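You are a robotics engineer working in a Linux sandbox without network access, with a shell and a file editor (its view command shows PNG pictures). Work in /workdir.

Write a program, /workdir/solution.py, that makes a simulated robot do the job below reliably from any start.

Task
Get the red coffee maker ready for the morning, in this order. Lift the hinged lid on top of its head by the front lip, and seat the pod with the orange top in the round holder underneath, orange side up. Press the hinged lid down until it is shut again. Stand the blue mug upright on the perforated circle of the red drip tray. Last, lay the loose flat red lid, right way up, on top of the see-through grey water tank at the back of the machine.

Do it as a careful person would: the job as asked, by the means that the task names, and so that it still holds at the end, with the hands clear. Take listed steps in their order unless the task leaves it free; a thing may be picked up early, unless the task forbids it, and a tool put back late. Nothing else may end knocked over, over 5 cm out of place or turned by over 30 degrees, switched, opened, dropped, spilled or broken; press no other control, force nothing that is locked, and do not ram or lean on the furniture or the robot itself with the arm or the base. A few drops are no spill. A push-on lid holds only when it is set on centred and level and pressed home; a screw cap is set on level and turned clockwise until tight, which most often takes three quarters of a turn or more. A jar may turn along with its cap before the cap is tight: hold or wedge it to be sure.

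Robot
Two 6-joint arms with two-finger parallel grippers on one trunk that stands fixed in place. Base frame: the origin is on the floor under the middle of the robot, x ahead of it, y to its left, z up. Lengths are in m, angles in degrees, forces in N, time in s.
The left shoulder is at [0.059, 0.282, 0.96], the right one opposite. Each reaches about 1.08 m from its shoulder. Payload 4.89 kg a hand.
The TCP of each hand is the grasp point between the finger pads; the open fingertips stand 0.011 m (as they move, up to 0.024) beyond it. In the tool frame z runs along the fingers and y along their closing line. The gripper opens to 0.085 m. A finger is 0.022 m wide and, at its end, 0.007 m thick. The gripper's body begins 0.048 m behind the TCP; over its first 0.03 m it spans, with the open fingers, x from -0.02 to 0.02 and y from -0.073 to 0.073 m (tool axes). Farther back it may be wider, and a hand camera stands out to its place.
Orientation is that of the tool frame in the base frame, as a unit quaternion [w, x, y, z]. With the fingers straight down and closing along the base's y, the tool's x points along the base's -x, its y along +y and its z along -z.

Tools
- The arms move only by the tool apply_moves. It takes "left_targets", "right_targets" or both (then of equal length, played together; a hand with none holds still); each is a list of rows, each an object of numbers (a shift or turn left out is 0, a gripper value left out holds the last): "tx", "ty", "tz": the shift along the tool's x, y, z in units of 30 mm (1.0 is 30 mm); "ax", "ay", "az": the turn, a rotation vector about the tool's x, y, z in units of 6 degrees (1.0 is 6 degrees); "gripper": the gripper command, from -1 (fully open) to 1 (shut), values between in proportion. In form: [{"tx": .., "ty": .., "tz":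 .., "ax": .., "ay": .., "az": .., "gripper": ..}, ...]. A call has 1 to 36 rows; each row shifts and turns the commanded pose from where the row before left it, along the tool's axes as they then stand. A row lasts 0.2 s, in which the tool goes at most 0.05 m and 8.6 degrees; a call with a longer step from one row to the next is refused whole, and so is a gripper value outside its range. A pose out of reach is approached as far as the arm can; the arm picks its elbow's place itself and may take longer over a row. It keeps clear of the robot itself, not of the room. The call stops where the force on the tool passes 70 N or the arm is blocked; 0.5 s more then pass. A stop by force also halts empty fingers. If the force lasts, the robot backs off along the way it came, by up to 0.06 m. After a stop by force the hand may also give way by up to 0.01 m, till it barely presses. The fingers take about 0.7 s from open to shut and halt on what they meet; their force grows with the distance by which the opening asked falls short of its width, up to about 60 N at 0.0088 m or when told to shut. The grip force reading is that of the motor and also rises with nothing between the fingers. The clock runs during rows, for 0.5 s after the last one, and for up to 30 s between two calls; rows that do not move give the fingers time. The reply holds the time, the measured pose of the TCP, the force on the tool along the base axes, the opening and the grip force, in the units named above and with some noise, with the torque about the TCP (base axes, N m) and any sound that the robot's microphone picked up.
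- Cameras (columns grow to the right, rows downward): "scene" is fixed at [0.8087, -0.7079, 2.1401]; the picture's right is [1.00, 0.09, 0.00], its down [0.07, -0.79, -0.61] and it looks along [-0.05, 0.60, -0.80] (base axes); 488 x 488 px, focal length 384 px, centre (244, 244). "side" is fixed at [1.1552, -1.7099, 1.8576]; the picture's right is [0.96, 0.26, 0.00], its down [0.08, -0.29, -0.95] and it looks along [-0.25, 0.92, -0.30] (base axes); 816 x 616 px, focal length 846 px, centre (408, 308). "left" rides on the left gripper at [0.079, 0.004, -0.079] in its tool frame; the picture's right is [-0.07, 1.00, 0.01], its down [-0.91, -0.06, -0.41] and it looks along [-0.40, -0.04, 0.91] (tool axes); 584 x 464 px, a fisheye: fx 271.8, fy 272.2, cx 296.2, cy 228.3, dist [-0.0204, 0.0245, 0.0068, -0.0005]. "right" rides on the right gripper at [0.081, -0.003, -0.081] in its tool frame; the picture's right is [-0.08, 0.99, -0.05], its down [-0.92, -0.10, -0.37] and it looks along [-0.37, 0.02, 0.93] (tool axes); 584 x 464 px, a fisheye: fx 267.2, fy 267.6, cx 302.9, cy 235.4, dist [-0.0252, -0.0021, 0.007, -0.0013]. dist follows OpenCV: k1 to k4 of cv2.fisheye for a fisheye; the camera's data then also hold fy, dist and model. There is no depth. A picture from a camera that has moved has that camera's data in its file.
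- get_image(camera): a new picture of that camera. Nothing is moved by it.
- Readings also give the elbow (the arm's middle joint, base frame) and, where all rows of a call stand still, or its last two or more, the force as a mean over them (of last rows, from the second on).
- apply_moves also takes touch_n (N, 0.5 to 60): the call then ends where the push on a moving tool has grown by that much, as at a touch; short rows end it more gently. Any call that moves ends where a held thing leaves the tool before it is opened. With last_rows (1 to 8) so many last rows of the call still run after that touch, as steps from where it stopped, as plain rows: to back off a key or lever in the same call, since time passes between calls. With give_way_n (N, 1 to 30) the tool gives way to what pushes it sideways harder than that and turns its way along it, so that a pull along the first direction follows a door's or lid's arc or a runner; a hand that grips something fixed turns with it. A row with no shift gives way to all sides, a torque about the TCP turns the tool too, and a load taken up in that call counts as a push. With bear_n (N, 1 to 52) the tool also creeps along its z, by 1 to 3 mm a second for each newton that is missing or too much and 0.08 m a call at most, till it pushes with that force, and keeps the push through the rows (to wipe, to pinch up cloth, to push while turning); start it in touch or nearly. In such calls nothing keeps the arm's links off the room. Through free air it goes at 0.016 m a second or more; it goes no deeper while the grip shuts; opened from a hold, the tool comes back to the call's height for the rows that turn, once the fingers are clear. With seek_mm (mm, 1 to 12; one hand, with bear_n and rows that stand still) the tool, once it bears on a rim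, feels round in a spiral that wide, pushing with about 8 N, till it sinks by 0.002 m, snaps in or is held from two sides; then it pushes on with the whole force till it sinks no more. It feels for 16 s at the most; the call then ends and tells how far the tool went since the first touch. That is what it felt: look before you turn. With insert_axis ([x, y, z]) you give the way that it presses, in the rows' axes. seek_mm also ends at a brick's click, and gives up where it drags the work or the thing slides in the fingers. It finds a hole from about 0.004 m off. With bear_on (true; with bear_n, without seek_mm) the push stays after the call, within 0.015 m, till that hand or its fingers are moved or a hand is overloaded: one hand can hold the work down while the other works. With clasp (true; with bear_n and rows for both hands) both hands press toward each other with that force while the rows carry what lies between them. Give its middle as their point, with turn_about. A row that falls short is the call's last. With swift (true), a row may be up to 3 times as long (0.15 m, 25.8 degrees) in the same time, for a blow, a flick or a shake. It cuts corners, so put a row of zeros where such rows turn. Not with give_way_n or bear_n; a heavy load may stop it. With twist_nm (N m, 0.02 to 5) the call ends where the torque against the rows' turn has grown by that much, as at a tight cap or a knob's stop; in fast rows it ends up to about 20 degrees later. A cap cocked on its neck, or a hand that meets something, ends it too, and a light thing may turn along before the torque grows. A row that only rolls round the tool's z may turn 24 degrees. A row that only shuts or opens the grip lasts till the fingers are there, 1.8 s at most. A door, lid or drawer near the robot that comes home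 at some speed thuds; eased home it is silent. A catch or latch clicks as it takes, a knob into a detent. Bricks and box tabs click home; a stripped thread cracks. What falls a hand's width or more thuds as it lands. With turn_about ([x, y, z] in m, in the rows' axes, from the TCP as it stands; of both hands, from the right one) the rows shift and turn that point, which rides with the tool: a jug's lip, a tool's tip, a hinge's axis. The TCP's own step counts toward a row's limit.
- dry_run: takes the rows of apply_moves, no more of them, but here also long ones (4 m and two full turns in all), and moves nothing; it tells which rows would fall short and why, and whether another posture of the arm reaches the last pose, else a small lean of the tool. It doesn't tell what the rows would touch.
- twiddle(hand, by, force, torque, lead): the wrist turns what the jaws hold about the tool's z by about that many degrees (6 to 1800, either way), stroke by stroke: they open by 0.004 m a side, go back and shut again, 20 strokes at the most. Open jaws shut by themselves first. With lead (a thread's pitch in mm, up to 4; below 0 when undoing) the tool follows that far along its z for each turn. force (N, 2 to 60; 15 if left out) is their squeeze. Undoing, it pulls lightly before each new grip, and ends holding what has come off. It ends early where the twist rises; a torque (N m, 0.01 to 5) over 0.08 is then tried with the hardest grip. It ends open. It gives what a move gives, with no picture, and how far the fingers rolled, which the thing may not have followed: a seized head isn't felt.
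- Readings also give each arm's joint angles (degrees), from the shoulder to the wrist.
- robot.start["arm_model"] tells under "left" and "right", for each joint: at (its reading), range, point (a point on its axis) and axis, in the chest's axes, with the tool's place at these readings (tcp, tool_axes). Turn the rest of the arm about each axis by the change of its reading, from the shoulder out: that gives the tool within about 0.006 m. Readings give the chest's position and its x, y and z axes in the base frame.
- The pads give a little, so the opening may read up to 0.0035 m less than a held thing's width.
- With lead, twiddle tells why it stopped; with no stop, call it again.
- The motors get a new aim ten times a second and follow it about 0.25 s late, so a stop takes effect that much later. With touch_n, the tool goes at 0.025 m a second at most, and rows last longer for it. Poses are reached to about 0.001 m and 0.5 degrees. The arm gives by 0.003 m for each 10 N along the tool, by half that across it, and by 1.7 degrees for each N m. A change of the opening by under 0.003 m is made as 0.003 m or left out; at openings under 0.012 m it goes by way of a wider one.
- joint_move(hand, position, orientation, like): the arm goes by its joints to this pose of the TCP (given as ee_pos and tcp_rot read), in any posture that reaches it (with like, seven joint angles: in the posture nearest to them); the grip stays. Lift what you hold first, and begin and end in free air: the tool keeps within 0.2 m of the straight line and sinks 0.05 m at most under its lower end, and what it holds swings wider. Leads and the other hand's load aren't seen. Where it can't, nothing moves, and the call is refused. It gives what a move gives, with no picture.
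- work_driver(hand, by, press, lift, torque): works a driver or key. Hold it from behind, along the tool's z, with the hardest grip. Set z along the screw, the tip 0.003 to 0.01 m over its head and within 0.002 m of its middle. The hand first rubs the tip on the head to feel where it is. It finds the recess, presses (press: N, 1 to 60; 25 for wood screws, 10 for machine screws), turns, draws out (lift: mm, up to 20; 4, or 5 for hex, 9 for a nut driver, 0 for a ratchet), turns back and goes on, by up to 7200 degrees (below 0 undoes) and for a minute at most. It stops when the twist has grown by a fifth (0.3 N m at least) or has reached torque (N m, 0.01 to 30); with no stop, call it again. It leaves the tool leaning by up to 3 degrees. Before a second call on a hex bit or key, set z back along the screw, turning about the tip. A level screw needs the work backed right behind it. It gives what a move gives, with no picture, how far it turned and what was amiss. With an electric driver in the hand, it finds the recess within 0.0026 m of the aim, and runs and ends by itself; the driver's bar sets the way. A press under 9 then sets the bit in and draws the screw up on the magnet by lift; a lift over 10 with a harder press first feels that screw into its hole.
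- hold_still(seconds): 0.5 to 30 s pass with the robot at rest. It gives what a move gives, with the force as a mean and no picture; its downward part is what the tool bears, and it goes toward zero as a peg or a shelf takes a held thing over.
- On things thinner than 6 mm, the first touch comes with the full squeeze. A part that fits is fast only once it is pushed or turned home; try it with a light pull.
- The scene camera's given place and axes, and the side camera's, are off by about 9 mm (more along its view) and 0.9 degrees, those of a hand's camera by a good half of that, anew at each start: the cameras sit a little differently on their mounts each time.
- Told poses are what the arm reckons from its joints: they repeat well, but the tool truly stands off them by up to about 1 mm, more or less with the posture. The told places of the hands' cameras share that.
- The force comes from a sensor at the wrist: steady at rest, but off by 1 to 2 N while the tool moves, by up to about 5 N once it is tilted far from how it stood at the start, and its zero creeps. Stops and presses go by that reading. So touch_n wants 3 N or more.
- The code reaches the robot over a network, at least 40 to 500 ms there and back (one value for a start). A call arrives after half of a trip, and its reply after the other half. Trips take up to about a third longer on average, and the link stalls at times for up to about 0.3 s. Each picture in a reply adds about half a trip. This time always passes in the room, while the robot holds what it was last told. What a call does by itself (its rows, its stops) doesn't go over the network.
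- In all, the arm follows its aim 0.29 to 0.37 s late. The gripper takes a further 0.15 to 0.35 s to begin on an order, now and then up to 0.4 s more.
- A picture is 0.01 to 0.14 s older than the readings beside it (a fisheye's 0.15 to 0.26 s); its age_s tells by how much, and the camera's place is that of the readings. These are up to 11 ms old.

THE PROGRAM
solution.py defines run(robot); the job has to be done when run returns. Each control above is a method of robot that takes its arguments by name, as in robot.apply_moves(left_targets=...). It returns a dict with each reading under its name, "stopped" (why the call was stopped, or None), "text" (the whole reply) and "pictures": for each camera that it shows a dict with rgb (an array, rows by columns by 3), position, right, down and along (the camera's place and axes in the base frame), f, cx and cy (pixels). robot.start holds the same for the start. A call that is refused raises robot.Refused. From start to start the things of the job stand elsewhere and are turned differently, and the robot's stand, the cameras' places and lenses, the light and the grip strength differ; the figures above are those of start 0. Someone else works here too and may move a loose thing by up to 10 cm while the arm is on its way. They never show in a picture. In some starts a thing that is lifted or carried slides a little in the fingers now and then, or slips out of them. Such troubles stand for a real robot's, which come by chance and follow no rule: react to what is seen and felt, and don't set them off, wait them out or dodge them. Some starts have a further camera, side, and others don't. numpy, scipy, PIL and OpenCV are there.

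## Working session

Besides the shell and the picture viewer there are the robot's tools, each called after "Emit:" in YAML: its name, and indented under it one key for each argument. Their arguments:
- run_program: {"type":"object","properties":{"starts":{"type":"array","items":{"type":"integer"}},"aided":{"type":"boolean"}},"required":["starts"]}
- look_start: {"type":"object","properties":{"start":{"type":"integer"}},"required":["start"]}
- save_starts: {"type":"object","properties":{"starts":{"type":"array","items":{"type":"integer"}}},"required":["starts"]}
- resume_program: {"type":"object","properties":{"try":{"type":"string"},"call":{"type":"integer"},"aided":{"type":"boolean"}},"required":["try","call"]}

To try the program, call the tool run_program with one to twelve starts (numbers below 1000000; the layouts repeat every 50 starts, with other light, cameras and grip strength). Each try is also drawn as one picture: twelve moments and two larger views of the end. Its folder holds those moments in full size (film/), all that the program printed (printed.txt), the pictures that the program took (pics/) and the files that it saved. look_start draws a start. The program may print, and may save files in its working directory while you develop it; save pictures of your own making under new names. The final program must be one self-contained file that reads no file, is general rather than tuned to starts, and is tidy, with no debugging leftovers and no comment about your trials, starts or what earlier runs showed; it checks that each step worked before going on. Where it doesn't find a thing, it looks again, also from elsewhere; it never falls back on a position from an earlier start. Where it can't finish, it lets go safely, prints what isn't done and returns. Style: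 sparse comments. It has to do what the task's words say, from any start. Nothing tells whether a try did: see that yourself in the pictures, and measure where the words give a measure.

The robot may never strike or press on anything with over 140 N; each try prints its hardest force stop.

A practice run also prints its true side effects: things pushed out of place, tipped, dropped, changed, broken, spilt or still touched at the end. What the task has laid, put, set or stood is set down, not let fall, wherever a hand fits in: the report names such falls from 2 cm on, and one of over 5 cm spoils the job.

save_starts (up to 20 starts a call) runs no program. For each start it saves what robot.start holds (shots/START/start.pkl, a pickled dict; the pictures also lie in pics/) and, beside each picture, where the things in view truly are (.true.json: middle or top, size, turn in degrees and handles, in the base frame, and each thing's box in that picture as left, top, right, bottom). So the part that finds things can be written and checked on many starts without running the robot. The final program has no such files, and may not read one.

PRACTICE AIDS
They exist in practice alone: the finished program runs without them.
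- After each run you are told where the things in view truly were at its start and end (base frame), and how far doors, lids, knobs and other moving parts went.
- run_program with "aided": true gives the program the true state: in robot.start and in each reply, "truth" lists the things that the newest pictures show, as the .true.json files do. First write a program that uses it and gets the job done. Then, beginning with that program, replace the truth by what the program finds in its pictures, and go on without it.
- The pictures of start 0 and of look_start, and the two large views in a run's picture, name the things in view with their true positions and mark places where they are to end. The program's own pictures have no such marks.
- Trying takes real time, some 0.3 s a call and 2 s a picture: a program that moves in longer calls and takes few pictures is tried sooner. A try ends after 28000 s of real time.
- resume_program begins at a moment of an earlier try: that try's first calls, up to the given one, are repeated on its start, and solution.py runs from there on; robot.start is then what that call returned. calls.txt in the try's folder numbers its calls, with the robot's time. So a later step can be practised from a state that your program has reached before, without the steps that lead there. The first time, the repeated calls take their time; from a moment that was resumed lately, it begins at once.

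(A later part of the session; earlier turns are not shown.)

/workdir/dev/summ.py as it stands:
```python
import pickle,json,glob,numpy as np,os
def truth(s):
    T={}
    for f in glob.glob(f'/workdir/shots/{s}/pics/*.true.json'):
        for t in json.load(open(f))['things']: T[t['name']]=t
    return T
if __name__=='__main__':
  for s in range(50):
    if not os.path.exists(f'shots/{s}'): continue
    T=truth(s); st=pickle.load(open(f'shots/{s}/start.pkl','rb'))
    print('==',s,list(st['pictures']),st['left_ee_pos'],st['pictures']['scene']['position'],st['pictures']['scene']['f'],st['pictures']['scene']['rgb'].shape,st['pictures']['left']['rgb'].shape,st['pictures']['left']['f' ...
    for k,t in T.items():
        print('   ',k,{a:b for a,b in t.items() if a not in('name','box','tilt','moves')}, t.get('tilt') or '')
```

```bash
cd /workdir; cat > dev/s2.py <<'E'
import sys; sys.path.insert(0,'dev')
from summ import *
import cv2
ims=[]
for s in range(30):
    T=truth(s); st=pickle.load(open(f'shots/{s}/start.pkl','rb'))
    L=T['coffee maker lid']; ax=L['axis']; yaw=np.degrees(np.arctan2(-ax[1],-ax[0]))
    f=lambda v:'(%.2f,%.2f)'%tuple(v[:2])
    z0=T['mug']['foot_top_z'][0]
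    print(s,'S' if 'side' in st['pictures'] else '-','z0 %.3f'%z0,'chz %.2f'%st['chest position'][2],'piv',f(L['pivot']),'yaw %.0f'%yaw,'now',L['now'],'pod',f(T['mild coffee pod']['centre']),T['mild coffee pod']['tilt'],'mug',f(T['mug']['centre']),T['mug']['size'][1:],T['mug']['tilt'],'lid',f(T['water tank lid']['centre']),T['water tank lid']['tilt'],'trayh %.3f'%(T['drip tray']['top'][2]-z0),'dy %.0f'%(T['drip tray']['yaw']-yaw),'L',np.round(st['left_ee_pos'],2),'R',np.round(st['right_ee_pos'],2))
    im=st['pictures']['scene']['rgb'][:,:,::-1].copy(); cv2.putText(im,str(s),(5,30),0,1,(0,255,255),2); ims.append(cv2.resize(im,(380,380)))
cv2.imwrite('dev/m1.png',np.vstack([np.hstack(ims[i*5:i*5+5]) for i in range(3)]))
cv2.imwrite('dev/m2.png',np.vstack([np.hstack(ims[i*5:i*5+5]) for i in range(3,6)]))
E
python3 dev/s2.py
```

```text
0 S z0 1.023 chz 0.96 piv (0.90,0.24) yaw -27 now -0.0 pod (0.84,-0.07) 0 mug (0.64,-0.50) [0.081, 0.107] 0 lid (0.88,-0.20) 0 trayh 0.039 dy -6 L [0.51 0.28 1.23] R [ 0.51 -0.28  1.23]
1 S z0 0.905 chz 0.96 piv (0.82,0.42) yaw -19 now -0.0 pod (0.70,0.03) 0 mug (0.71,-0.39) [0.081, 0.094] 0 lid (0.88,-0.01) 0 trayh 0.034 dy 5 L [0.29 0.25 1.44] R [ 0.38 -0.06  1.44]
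2 S z0 0.817 chz 0.96 piv (0.83,0.42) yaw -19 now -0.0 pod (0.71,0.12) 0 mug (0.78,-0.16) [0.074, 0.085] 0 lid (0.85,0.06) 0 trayh 0.031 dy -12 L [0.35 0.32 1.35] R [ 0.39 -0.02  1.32]
3 S z0 0.923 chz 0.96 piv (0.89,0.20) yaw -31 now -0.0 pod (0.77,-0.06) 0 mug (0.61,-0.48) [0.076, 0.096] 0 lid (0.86,-0.13) 0 trayh 0.034 dy 3 L [0.36 0.15 1.43] R [ 0.37 -0.12  1.43]
4 S z0 1.059 chz 0.96 piv (0.43,0.83) yaw 16 now -0.0 pod (0.54,0.50) 0 mug (0.63,0.34) [0.084, 0.11] 0 lid (0.73,0.50) 0 trayh 0.040 dy 8 L [0.21 0.74 1.23] R [ 0.51 -0.28  1.23]
5 S z0 0.921 chz 0.96 piv (0.92,0.13) yaw -32 now -0.0 pod (0.72,-0.18) 0 mug (0.66,-0.29) [0.074, 0.096] 0 lid (0.86,-0.24) 0 trayh 0.035 dy 9 L [0.36 0.14 1.42] R [ 0.36 -0.13  1.42]
6 S z0 0.966 chz 0.96 piv (0.84,0.39) yaw -18 now -0.0 pod (0.68,-0.03) 0 mug (0.78,-0.24) [0.082, 0.1] 0 lid (0.89,-0.01) 0 trayh 0.038 dy 17 L [0.51 0.28 1.23] R [ 0.51 -0.28  1.23]
7 S z0 0.806 chz 0.96 piv (0.86,0.24) yaw -25 now -0.0 pod (0.72,0.02) 0 mug (0.71,-0.43) [0.074, 0.084] 0 lid (0.86,-0.10) 0 trayh 0.030 dy -18 L [0.35 0.17 1.31] R [ 0.38 -0.09  1.37]
8 S z0 0.911 chz 0.96 piv (0.87,0.31) yaw -24 now -0.0 pod (0.69,0.07) 0 mug (0.81,-0.36) [0.075, 0.095] 0 lid (0.87,-0.03) 0 trayh 0.035 dy 13 L [0.34 0.18 1.42] R [ 0.37 -0.12  1.42]
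9 S z0 0.978 chz 0.96 piv (0.90,0.32) yaw -26 now -0.0 pod (0.76,-0.02) 0 mug (0.68,-0.41) [0.081, 0.102] 0 lid (0.90,-0.14) 0 trayh 0.037 dy 20 L [0.51 0.28 1.23] R [ 0.51 -0.28  1.23]
10 S z0 0.968 chz 0.96 piv (0.84,0.22) yaw -28 now -0.0 pod (0.74,-0.09) 0 mug (0.56,-0.29) [0.084, 0.102] 0 lid (0.83,-0.24) 0 trayh 0.035 dy -15 L [0.51 0.28 1.23] R [ 0.51 -0.28  1.23]
11 S z0 0.905 chz 0.96 piv (0.83,0.41) yaw -19 now -0.0 pod (0.75,0.02) 0 mug (0.70,-0.25) [0.076, 0.095] 0 lid (0.87,0.01) 0 trayh 0.034 dy -17 L [0.34 0.33 1.42] R [ 0.39 -0.02  1.42]
12 S z0 1.015 chz 0.96 piv (0.81,-0.38) yaw -68 now -0.0 pod (0.52,-0.45) 0 mug (0.38,-0.92) [0.075, 0.099] 0 lid (0.54,-0.64) 0 trayh 0.038 dy 10 L [0.51 0.28 1.23] R [ 0.21 -0.74  1.23]
13 S z0 0.891 chz 0.96 piv (0.87,0.28) yaw -24 now -0.0 pod (0.73,-0.07) 0 mug (0.66,-0.49) [0.08, 0.092] 0 lid (0.87,-0.14) 0 trayh 0.034 dy 12 L [0.35 0.17 1.42] R [ 0.37 -0.13  1.42]
14 S z0 0.988 chz 0.96 piv (0.88,0.35) yaw -22 now -0.0 pod (0.70,0.06) 0 mug (0.78,-0.30) [0.08, 0.104] 0 lid (0.91,-0.04) 0 trayh 0.037 dy 9 L [0.51 0.28 1.23] R [ 0.51 -0.28  1.23]
15 S z0 0.979 chz 0.96 piv (0.83,-0.34) yaw -69 now -0.0 pod (0.56,-0.54) 0 mug (0.31,-0.65) [0.09, 0.11] 0 lid (0.52,-0.67) 0 trayh 0.039 dy -16 L [0.51 0.28 1.23] R [ 0.24 -0.31  1.53]
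16 S z0 0.820 chz 0.96 piv (0.84,0.30) yaw -21 now -0.0 pod (0.77,-0.00) 0 mug (0.67,-0.35) [0.075, 0.085] 0 lid (0.88,-0.04) 0 trayh 0.030 dy 10 L [0.23 0.57 1.33] R [ 0.36 -0.13  1.33]
17 S z0 0.938 chz 0.96 piv (0.82,0.33) yaw -25 now -0.0 pod (0.67,-0.06) 0 mug (0.70,-0.24) [0.076, 0.097] 0 lid (0.81,-0.08) 0 trayh 0.035 dy 15 L [0.32 0.22 1.45] R [ 0.37 -0.11  1.45]
18 S z0 0.926 chz 0.96 piv (0.86,0.17) yaw -29 now -0.0 pod (0.71,-0.14) 0 mug (0.65,-0.48) [0.084, 0.097] 0 lid (0.83,-0.20) 0 trayh 0.035 dy 10 L [0.36 0.15 1.48] R [ 0.51 -0.28  1.23]
19 S z0 0.945 chz 0.96 piv (0.87,0.34) yaw -24 now -0.0 pod (0.69,0.03) 0 mug (0.66,-0.37) [0.083, 0.098] 0 lid (0.90,-0.05) 0 trayh 0.036 dy 5 L [0.34 0.19 1.49] R [ 0.51 -0.28  1.23]
20 S z0 1.015 chz 0.96 piv (0.86,0.35) yaw -19 now -0.0 pod (0.70,-0.04) 0 mug (0.70,-0.19) [0.084, 0.105] 0 lid (0.92,-0.13) 0 trayh 0.038 dy 2 L [0.51 0.28 1.23] R [ 0.51 -0.28  1.23]
21 S z0 1.031 chz 0.96 piv (0.82,0.31) yaw -23 now -0.0 pod (0.69,-0.06) 0 mug (0.90,-0.40) [0.09, 0.105] 0 lid (0.85,-0.09) 0 trayh 0.039 dy 15 L [0.51 0.28 1.23] R [ 0.51 -0.28  1.23]
22 S z0 1.012 chz 0.96 piv (0.86,0.31) yaw -25 now -0.0 pod (0.68,-0.10) 0 mug (0.62,-0.33) [0.083, 0.105] 0 lid (0.87,-0.18) 0 trayh 0.038 dy 6 L [0.51 0.28 1.23] R [ 0.51 -0.28  1.23]
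23 S z0 0.931 chz 0.96 piv (0.90,0.23) yaw -27 now -0.0 pod (0.77,-0.14) 0 mug (0.67,-0.34) [0.075, 0.098] 0 lid (0.90,-0.27) 0 trayh 0.035 dy 15 L [0.35 0.18 1.44] R [ 0.37 -0.11  1.44]
24 S z0 0.926 chz 0.96 piv (0.88,0.26) yaw -29 now -0.0 pod (0.69,-0.12) 0 mug (0.66,-0.43) [0.081, 0.096] 0 lid (0.86,-0.25) 0 trayh 0.035 dy 14 L [0.35 0.16 1.47] R [ 0.36 -0.15  1.47]
25 S z0 0.971 chz 0.96 piv (0.80,0.37) yaw -19 now -0.0 pod (0.66,-0.05) 0 mug (0.69,-0.38) [0.084, 0.102] 0 lid (0.85,-0.08) 0 trayh 0.038 dy -9 L [0.51 0.28 1.23] R [ 0.51 -0.28  1.23]
26 S z0 1.007 chz 0.96 piv (0.86,0.23) yaw -27 now -0.0 pod (0.72,-0.09) 0 mug (0.71,-0.30) [0.081, 0.105] 0 lid (0.81,-0.12) 0 trayh 0.038 dy -12 L [0.51 0.28 1.23] R [ 0.51 -0.28  1.23]
27 S z0 0.834 chz 0.96 piv (0.87,0.24) yaw -26 now -0.0 pod (0.68,-0.10) 0 mug (0.66,-0.32) [0.074, 0.086] 0 lid (0.86,-0.11) 0 trayh 0.031 dy -6 L [0.25 0.56 1.34] R [ 0.38 -0.1   1.34]
28 S z0 0.948 chz 0.96 piv (0.85,0.26) yaw -29 now -0.0 pod (0.63,-0.15) 0 mug (0.67,-0.47) [0.083, 0.099] 0 lid (0.84,-0.23) 0 trayh 0.036 dy -13 L [0.51 0.28 1.23] R [ 0.51 -0.28  1.23]
29 S z0 1.020 chz 0.96 piv (0.86,0.31) yaw -23 now -0.0 pod (0.74,-0.13) 0 mug (0.80,-0.32) [0.083, 0.107] 0 lid (0.87,-0.15) 0 trayh 0.039 dy 12 L [0.51 0.28 1.23] R [ 0.51 -0.28  1.23]
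```

View /workdir/dev/m1.png

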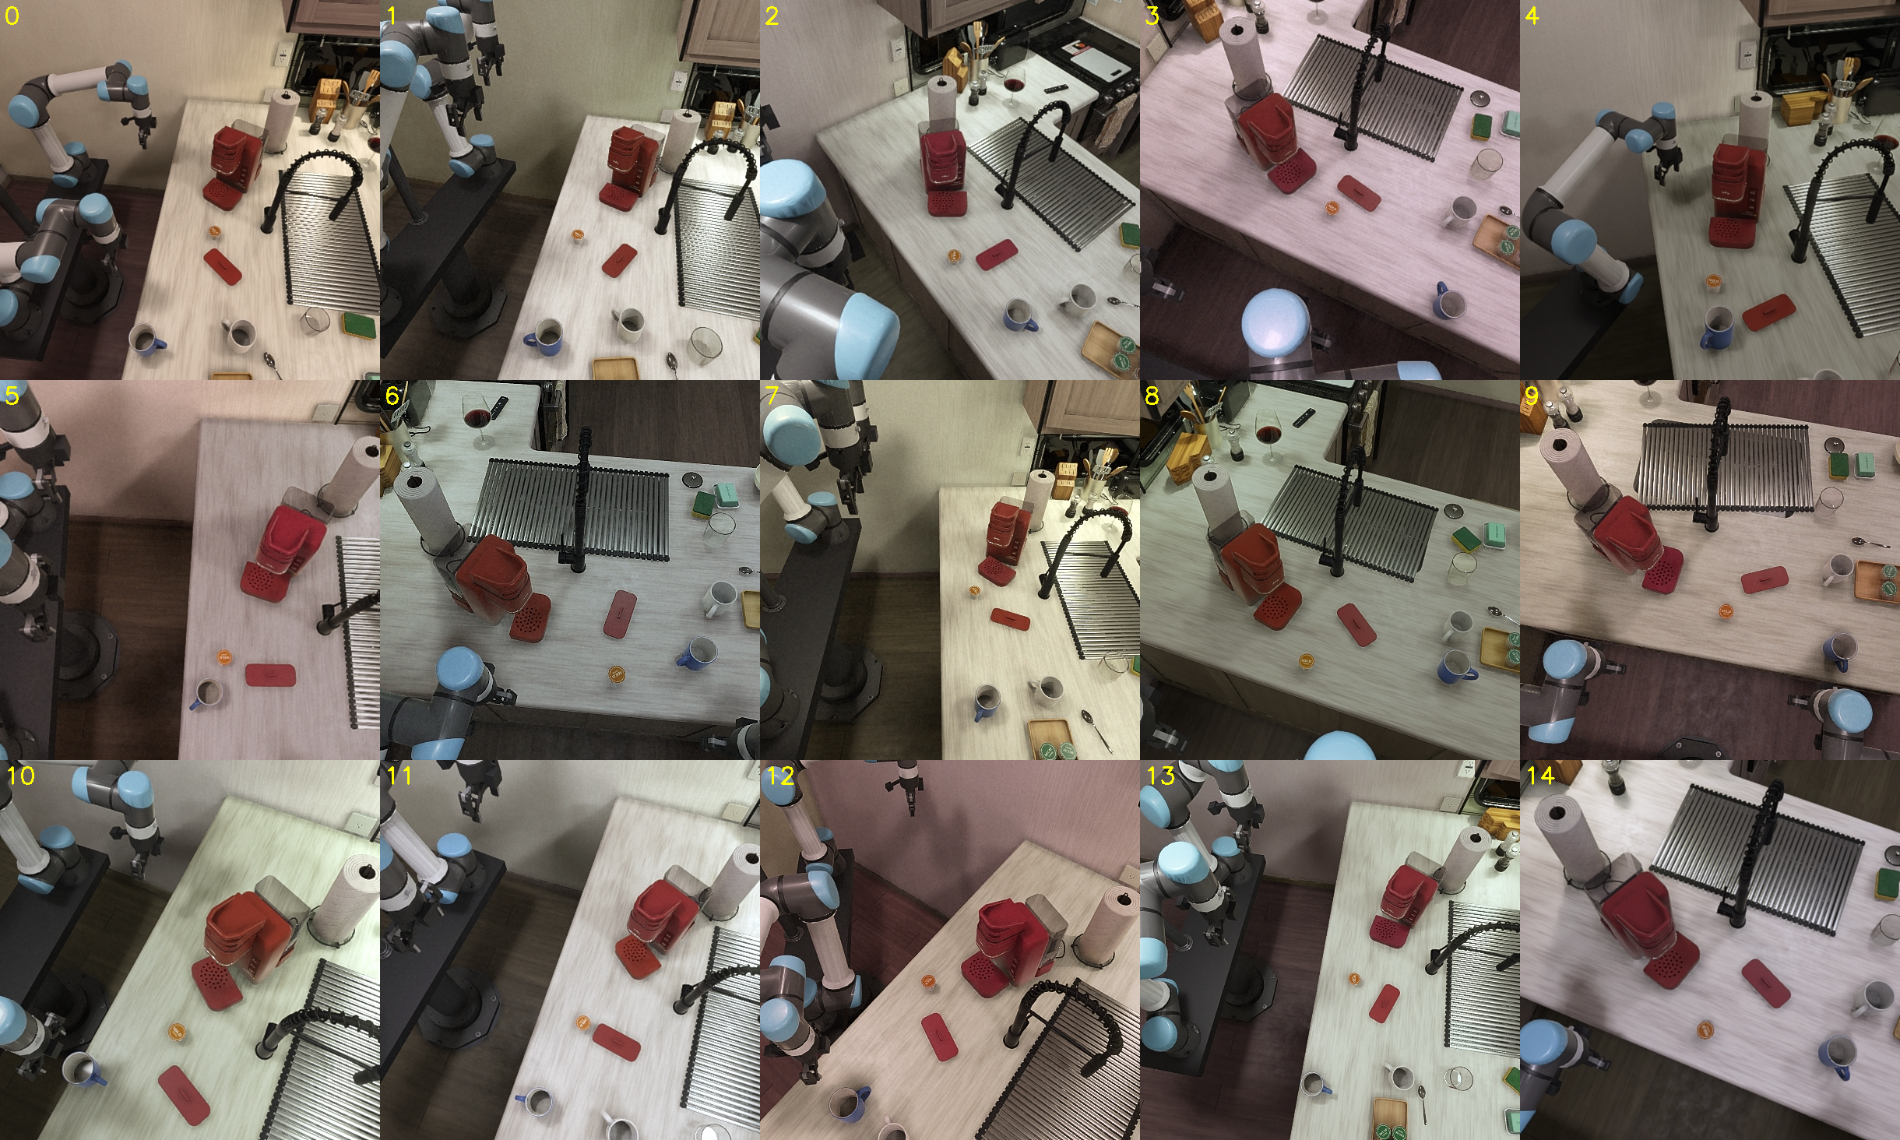

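Emit:
save_starts:
  starts: [30,31,32,33,34,35,36,37,38,39,40,41,42,43,44,45,46,47,48,49]

```text
shots/30: start.pkl, pics/000_scene.true.json, pics/000_right.true.json, pics/000_left.true.json, pics/000_side.true.json
shots/31: start.pkl, pics/000_scene.true.json, pics/000_right.true.json, pics/000_left.true.json, pics/000_side.true.json
shots/32: start.pkl, pics/000_scene.true.json, pics/000_right.true.json, pics/000_left.true.json, pics/000_side.true.json
shots/33: start.pkl, pics/000_scene.true.json, pics/000_right.true.json, pics/000_left.true.json, pics/000_side.true.json
shots/34: start.pkl, pics/000_scene.true.json, pics/000_right.true.json, pics/000_left.true.json, pics/000_side.true.json
shots/35: start.pkl, pics/000_scene.true.json, pics/000_right.true.json, pics/000_left.true.json, pics/000_side.true.json
shots/36: start.pkl, pics/000_scene.true.json, pics/000_right.true.json, pics/000_left.true.json, pics/000_side.true.json
shots/37: start.pkl, pics/000_scene.true.json, pics/000_right.true.json, pics/000_left.true.json, pics/000_side.true.json
shots/38: start.pkl, pics/000_scene.true.json, pics/000_right.true.json, pics/000_left.true.json, pics/000_side.true.json
shots/39: start.pkl, pics/000_scene.true.json, pics/000_right.true.json, pics/000_left.true.json, pics/000_side.true.json
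shots/40: start.pkl, pics/000_scene.true.json, pics/000_right.true.json, pics/000_left.true.json, pics/000_side.true.json
shots/41: start.pkl, pics/000_scene.true.json, pics/000_right.true.json, pics/000_left.true.json, pics/000_side.true.json
shots/42: start.pkl, pics/000_scene.true.json, pics/000_right.true.json, pics/000_left.true.json, pics/000_side.true.json
shots/43: start.pkl, pics/000_scene.true.json, pics/000_right.true.json, pics/000_left.true.json, pics/000_side.true.json
shots/44: start.pkl, pics/000_scene.true.json, pics/000_right.true.json, pics/000_left.true.json, pics/000_side.true.json
shots/45: start.pkl, pics/000_scene.true.json, pics/000_right.true.json, pics/000_left.true.json, pics/000_side.true.json
shots/46: start.pkl, pics/000_scene.true.json, pics/000_right.true.json, pics/000_left.true.json, pics/000_side.true.json
shots/47: start.pkl, pics/000_scene.true.json, pics/000_right.true.json, pics/000_left.true.json, pics/000_side.true.json
shots/48: start.pkl, pics/000_scene.true.json, pics/000_right.true.json, pics/000_left.true.json, pics/000_side.true.json
shots/49: start.pkl, pics/000_scene.true.json, pics/000_right.true.json, pics/000_left.true.json, pics/000_side.true.json
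```

```bash
cd /workdir; cat > dev/s3.py <<'E'
import sys; sys.path.insert(0,'dev')
from summ import *
import cv2
ims=[]
for s in range(30,50):
    T=truth(s); st=pickle.load(open(f'shots/{s}/start.pkl','rb'))
    L=T['coffee maker lid']; ax=L['axis']; yaw=np.degrees(np.arctan2(-ax[1],-ax[0]))
    f=lambda v:'(%.2f,%.2f)'%tuple(v[:2])
    z0=T['mug']['foot_top_z'][0]
    print(s,'S' if 'side' in st['pictures'] else '-','z0 %.3f'%z0,'piv',f(L['pivot']),'yaw %.0f'%yaw,L['now'],'pod',f(T['mild coffee pod']['centre']),T['mild coffee pod']['tilt'],'mug',f(T['mug']['centre']),T['mug']['size'][1:],'lid',f(T['water tank lid']['centre']),T['water tank lid']['tilt'])
for s in [0,1,4,6,9,12,15,20]:
    st=pickle.load(open(f'shots/{s}/start.pkl','rb'))
    T={t['name']:t for t in json.load(open(f'shots/{s}/pics/000_side.true.json'))['things']}
    b=np.array([T[k]['box'] for k in T if 'coffee maker' in k and 'box' in T[k]])
    c=((b[:,:2].min(0)+b[:,2:].max(0))/2).astype(int)
    im=cv2.getRectSubPix(st['pictures']['side']['rgb'][:,:,::-1].copy(),(200,200),(float(c[0]),float(c[1])))
    ims.append(cv2.resize(im,(480,480),interpolation=cv2.INTER_CUBIC))
cv2.imwrite('dev/m1.png',np.vstack([np.hstack(ims[i*4:i*4+4]) for i in range(2)]))
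E
python3 dev/s3.py
```

```text
30 S z0 0.905 piv (0.88,0.23) yaw -26 -0.0 pod (0.67,-0.16) 0 mug (0.61,-0.39) [0.083, 0.094] lid (0.87,-0.28) 0
31 S z0 0.977 piv (0.86,0.24) yaw -26 -0.0 pod (0.69,-0.12) 0 mug (0.63,-0.29) [0.077, 0.094] lid (0.86,-0.20) 0
32 S z0 0.903 piv (0.91,0.24) yaw -26 -0.0 pod (0.72,-0.04) 0 mug (0.74,-0.23) [0.074, 0.094] lid (0.91,-0.15) 0
33 S z0 0.978 piv (0.85,0.27) yaw -26 -0.0 pod (0.71,-0.13) 0 mug (0.58,-0.11) [0.083, 0.101] lid (0.85,-0.18) 0
34 S z0 1.035 piv (0.89,0.16) yaw -31 -0.0 pod (0.68,-0.19) 0 mug (0.59,-0.55) [0.082, 0.107] lid (0.85,-0.26) 0
35 S z0 0.846 piv (0.92,0.17) yaw -32 -0.0 pod (0.75,-0.09) 0 mug (0.65,-0.34) [0.076, 0.088] lid (0.89,-0.20) 0
36 S z0 0.826 piv (0.90,0.23) yaw -29 -0.0 pod (0.77,-0.04) 0 mug (0.65,-0.31) [0.073, 0.087] lid (0.88,-0.11) 0
37 S z0 0.972 piv (0.86,0.20) yaw -29 -0.0 pod (0.69,-0.09) 0 mug (0.61,-0.23) [0.081, 0.099] lid (0.82,-0.18) 0
38 S z0 0.810 piv (0.87,0.22) yaw -28 -0.0 pod (0.67,-0.03) 0 mug (0.68,-0.29) [0.075, 0.085] lid (0.87,-0.12) 0
39 S z0 0.943 piv (0.87,0.32) yaw -23 -0.0 pod (0.71,-0.01) 0 mug (0.73,-0.42) [0.084, 0.098] lid (0.89,-0.05) 0
40 S z0 0.870 piv (0.82,0.40) yaw -19 -0.0 pod (0.70,0.07) 0 mug (0.75,-0.36) [0.081, 0.092] lid (0.89,0.01) 0
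41 S z0 0.999 piv (0.85,0.32) yaw -19 -0.0 pod (0.68,-0.06) 0 mug (0.76,-0.33) [0.081, 0.105] lid (0.87,-0.07) 0
42 S z0 1.034 piv (0.83,0.29) yaw -22 -0.0 pod (0.69,-0.06) 0 mug (0.74,-0.35) [0.084, 0.108] lid (0.87,-0.13) 0
43 S z0 1.054 piv (0.86,0.29) yaw -22 -0.0 pod (0.74,-0.05) 0 mug (0.65,-0.20) [0.083, 0.109] lid (0.89,-0.13) 0
44 S z0 1.020 piv (0.88,0.28) yaw -27 -0.0 pod (0.68,-0.09) 0 mug (0.63,-0.23) [0.083, 0.107] lid (0.87,-0.13) 0
45 S z0 0.880 piv (0.86,0.23) yaw -24 -0.0 pod (0.71,-0.11) 0 mug (0.61,-0.27) [0.08, 0.093] lid (0.87,-0.15) 0
46 S z0 0.816 piv (0.88,0.20) yaw -29 -0.0 pod (0.70,-0.15) 0 mug (0.64,-0.43) [0.075, 0.085] lid (0.86,-0.26) 0
47 S z0 0.985 piv (0.86,0.15) yaw -31 -0.0 pod (0.72,-0.16) 0 mug (0.56,-0.33) [0.081, 0.103] lid (0.81,-0.28) 0
48 S z0 0.841 piv (0.86,0.32) yaw -21 -0.0 pod (0.77,0.02) 0 mug (0.74,-0.41) [0.075, 0.088] lid (0.92,-0.03) 0
49 S z0 0.890 piv (0.86,0.34) yaw -20 -0.0 pod (0.72,0.05) 0 mug (0.73,-0.40) [0.082, 0.093] lid (0.92,-0.04) 0
```

View /workdir/dev/m1.png

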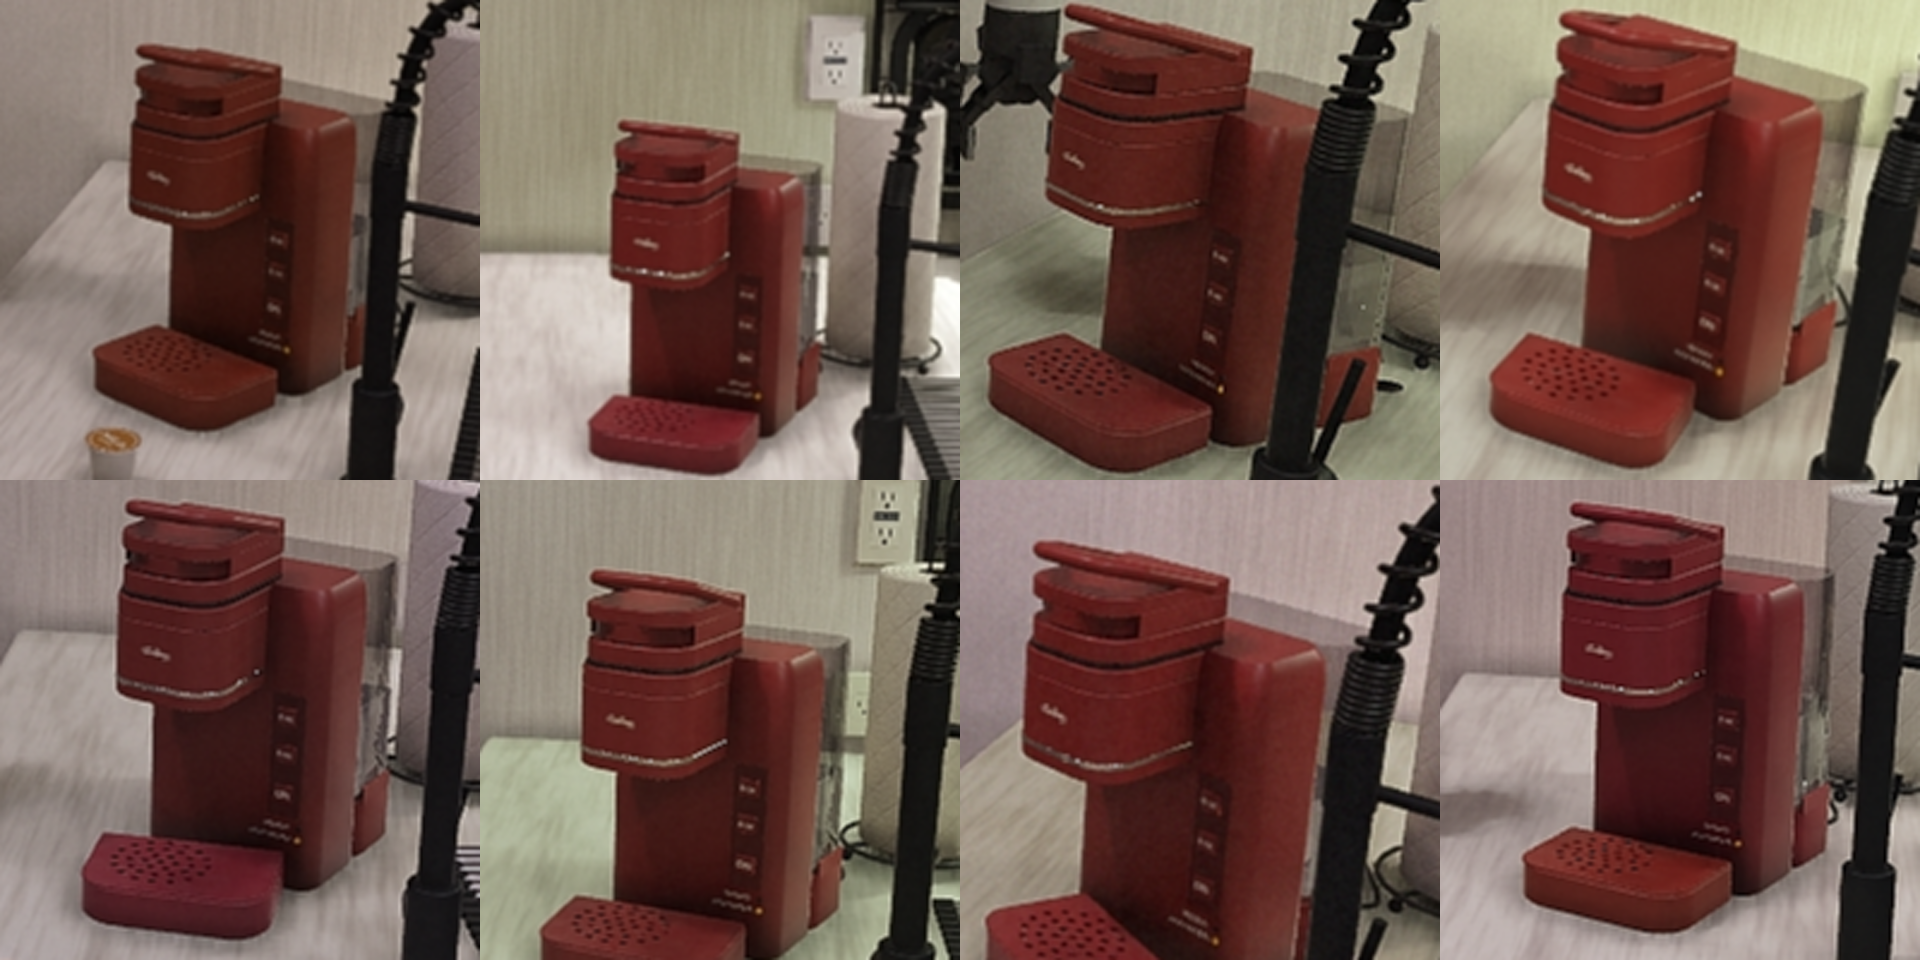

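```bash
cd /workdir; cat > dev/s4.py <<'E'
import sys; sys.path.insert(0,'dev')
from summ import *
np.set_printoptions(precision=4,suppress=True,linewidth=200)
D={}
def add(k,v): D.setdefault(k,[]).append(np.atleast_1d(v))
for s in range(50):
    T=truth(s)
    L=T['coffee maker lid']; ax=np.array(L['axis']);
    z0=T['mug']['foot_top_z'][0]
    piv=np.array(L['pivot']); k=(piv[2]-z0)/0.298
    X=-ax/np.linalg.norm(ax); Y=np.cross([0,0,1],X); R=np.array([X,Y,[0,0,1]]); o=np.array([piv[0],piv[1],z0])
    yaw=np.degrees(np.arctan2(X[1],X[0]))
    loc=lambda p:R@(np.array(p)-o)/k
    add('k',k)
    add('handle',loc(L['handles'][0]))
    for n,t in T.items():
        add(n,loc(t.get('centre',t.get('top'))))
        if 'size' in t: add(n+' size',np.array(t['size'])/k)
    add('tankyaw',(T['coffee maker water tank']['yaw']-yaw)%360-180)
    if 'coffee maker drip tray' in T:
        t=T['coffee maker drip tray']; a=np.radians(t['yaw']); d=np.array(T['drip tray']['top'])-t['centre']
        add('circle in tray',np.array([d[0]*np.cos(a)+d[1]*np.sin(a),-d[0]*np.sin(a)+d[1]*np.cos(a)])/k)
    t=T['mug'];a=np.radians(t['yaw']); d=np.array(t['handles'][0])-t['centre']
    add('handle in mug',np.array([d[0]*np.cos(a)+d[1]*np.sin(a),-d[0]*np.sin(a)+d[1]*np.cos(a),d[2]])/k)
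    add('mug abs',t['size'])
for k,v in D.items():
    v=np.array(v); print('%-32s'%k,len(v),v.mean(0),'min',v.min(0),'max',v.max(0))
E
python3 dev/s4.py
```

```text
k                                50 [0.9825] min [0.9027] max [1.0369]
handle                           50 [-0.     -0.1241  0.3507] min [-0.0013 -0.1252  0.3498] max [ 0.0016 -0.1232  0.3516]
coffee maker lid                 50 [-0.     -0.0588  0.3206] min [-0.001  -0.0597  0.3198] max [ 0.0012 -0.0578  0.3214]
mild coffee pod                  50 [ 0.0059 -0.3731  0.0229] min [-0.0716 -0.4523  0.0221] max [ 0.0899 -0.2869  0.0238]
mild coffee pod size             50 [0.0491 0.0491 0.0459] min [0.0485 0.0485 0.0453] max [0.0497 0.0497 0.0465]
mug                              50 [ 0.1025 -0.6475  0.0497] min [-0.0825 -0.8037  0.0452] max [ 0.3467 -0.4434  0.0538]
mug size                         50 [0.1208 0.0813 0.0994] min [0.1131 0.0757 0.092 ] max [0.1305 0.0876 0.1071]
drip tray                        50 [-0.002  -0.1114  0.0361] min [-0.0116 -0.1275  0.0327] max [ 0.0078 -0.0953  0.039 ]
drip tray size                   50 [0.1252 0.1041] min [0.117  0.0967] max [0.131  0.1082]
water tank lid                   50 [ 0.1806 -0.376   0.0114] min [ 0.1211 -0.4796  0.0107] max [ 0.2479 -0.3177  0.0122]
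water tank lid size              50 [0.1659 0.0731 0.023 ] min [0.1652 0.0726 0.0224] max [0.1667 0.0737 0.0235]
coffee maker water tank          50 [0.0215 0.1023 0.1643] min [0.0205 0.0987 0.1635] max [0.0235 0.1034 0.1651]
coffee maker water tank size     50 [0.1619 0.0709 0.2139] min [0.1609 0.0704 0.2129] max [0.1626 0.0715 0.2147]
pod coffee maker                 22 [0.0214 0.0081 0.1483] min [0.0205 0.0074 0.1475] max [0.022  0.0091 0.149 ]
pod coffee maker size            22 [0.1722 0.2709 0.2966] min [0.1714 0.2698 0.296 ] max [0.1728 0.2718 0.297 ]
coffee maker drip tray           22 [ 0.0189 -0.1134  0.019 ] min [ 0.0096 -0.1241  0.0175] max [ 0.0251 -0.1017  0.0203]
coffee maker drip tray size      22 [0.1645 0.1103 0.038 ] min [0.1544 0.1026 0.0343] max [0.1728 0.1151 0.0399]
tankyaw                          50 [-3.6391] min [-179.7461] max [0.7398]
circle in tray                   22 [-0.0209  0.0025] min [-0.0218  0.0016] max [-0.0194  0.003 ]
handle in mug                    50 [0.0559 0.0001 0.0083] min [ 0.0519 -0.0009  0.0071] max [0.0606 0.0011 0.0098]
mug abs                          50 [0.1187 0.0799 0.0977] min [0.109 0.073 0.084] max [0.134 0.09  0.11 ]
pod holder                       26 [ 0.0002 -0.0761  0.2572] min [-0.0007 -0.0772  0.2564] max [ 0.0011 -0.0753  0.2581]
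pod holder size                  26 [0.0533 0.0533] min [0.0527 0.0527] max [0.0537 0.0537]
eight ounce brew button          19 [ 0.0771 -0.0337  0.1629] min [ 0.0764 -0.035   0.1621] max [ 0.078  -0.0331  0.1635]
six ounce brew button            17 [ 0.077  -0.0337  0.1294] min [ 0.0764 -0.035   0.129 ] max [ 0.078  -0.0331  0.1298]
coffee maker power button        17 [ 0.077  -0.0337  0.0918] min [ 0.0764 -0.035   0.0912] max [ 0.078  -0.0331  0.0923]
coffee maker plug                1 [0.0527 0.1771 0.0213] min [0.0527 0.1771 0.0213] max [0.0527 0.1771 0.0213]
coffee maker plug size           1 [0.029  0.0329 0.0426] min [0.029  0.0329 0.0426] max [0.029  0.0329 0.0426]
coffee maker cord                1 [0.0589 0.1673 0.0097] min [0.0589 0.1673 0.0097] max [0.0589 0.1673 0.0097]
paper towel roll                 1 [0.0219 0.3272 0.1654] min [0.0219 0.3272 0.1654] max [0.0219 0.3272 0.1654]
paper towel roll size            1 [0.1238 0.1209 0.2893] min [0.1238 0.1209 0.2893] max [0.1238 0.1209 0.2893]
decaf coffee pod                 1 [ 0.4664 -0.7801  0.0284] min [ 0.4664 -0.7801  0.0284] max [ 0.4664 -0.7801  0.0284]
decaf coffee pod size            1 [0.0487 0.0487 0.0456] min [0.0487 0.0487 0.0456] max [0.0487 0.0487 0.0456]
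pod tray                         1 [ 0.4376 -0.7893  0.0101] min [ 0.4376 -0.7893  0.0101] max [ 0.4376 -0.7893  0.0101]
pod tray size                    1 [0.1328 0.1966 0.0213] min [0.1328 0.1966 0.0213] max [0.1328 0.1966 0.0213]
dark coffee pod                  1 [ 0.4892 -0.8241  0.0284] min [ 0.4892 -0.8241  0.0284] max [ 0.4892 -0.8241  0.0284]
dark coffee pod size             1 [0.0487 0.0487 0.0456] min [0.0487 0.0487 0.0456] max [0.0487 0.0487 0.0456]
```

```bash
cd /workdir; cat >> dev/summ.py <<'E'
def frame(T):
    L=T['coffee maker lid']; z0=T['mug']['foot_top_z'][0] if 'mug' in T else None
    piv=np.array(L['pivot']); k=(piv[2]-z0)/0.298
    ax=np.array(L['axis']); X=-ax/np.linalg.norm(ax); Y=np.cross([0,0,1],X)
    return np.array([X,Y,[0,0,1]]).T, np.array([piv[0],piv[1],z0]), k
E
cat > dev/s5.py <<'E'
import sys; sys.path.insert(0,'dev')
from summ import *
import cv2
acc=0;w=0
gx,gy=np.meshgrid(np.arange(-0.5,0.9,0.002),np.arange(0.7,-1.1,-0.002))
for s in range(50):
    T=truth(s); R,o,k=frame(T); p=pickle.load(open(f'shots/{s}/start.pkl','rb'))['pictures']['scene']
    P=np.stack([gx,gy,0*gx],-1)*k@R.T+o-p['position']
    u=P@p['right']/(P@p['along'])*p['f']+p['cx']; v=P@p['down']/(P@p['along'])*p['f']+p['cy']
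    im=cv2.remap(p['rgb'],u.astype('f4'),v.astype('f4'),1).astype(float); m=((u>1)&(u<486)&(v>1)&(v<486))[...,None]
    acc=acc+im*m; w=w+m
im=(acc/np.maximum(w,1)).astype('u1')[:,:,::-1].copy()
for x in np.arange(-0.4,0.9,0.2):
    c=int((x+0.5)/0.002); cv2.line(im,(c,0),(c,900),(0,255,0),1); cv2.putText(im,'%.1f'%x,(c,12),0,0.4,(0,255,255))
for y in np.arange(-1,0.7,0.2):
    c=int((0.7-y)/0.002); cv2.line(im,(0,c),(700,c),(0,255,0),1); cv2.putText(im,'%.1f'%y,(0,c),0,0.4,(0,255,255))
cv2.imwrite('dev/m1.png',im)
E
python3 dev/s5.py
```

```text
(no output)
```

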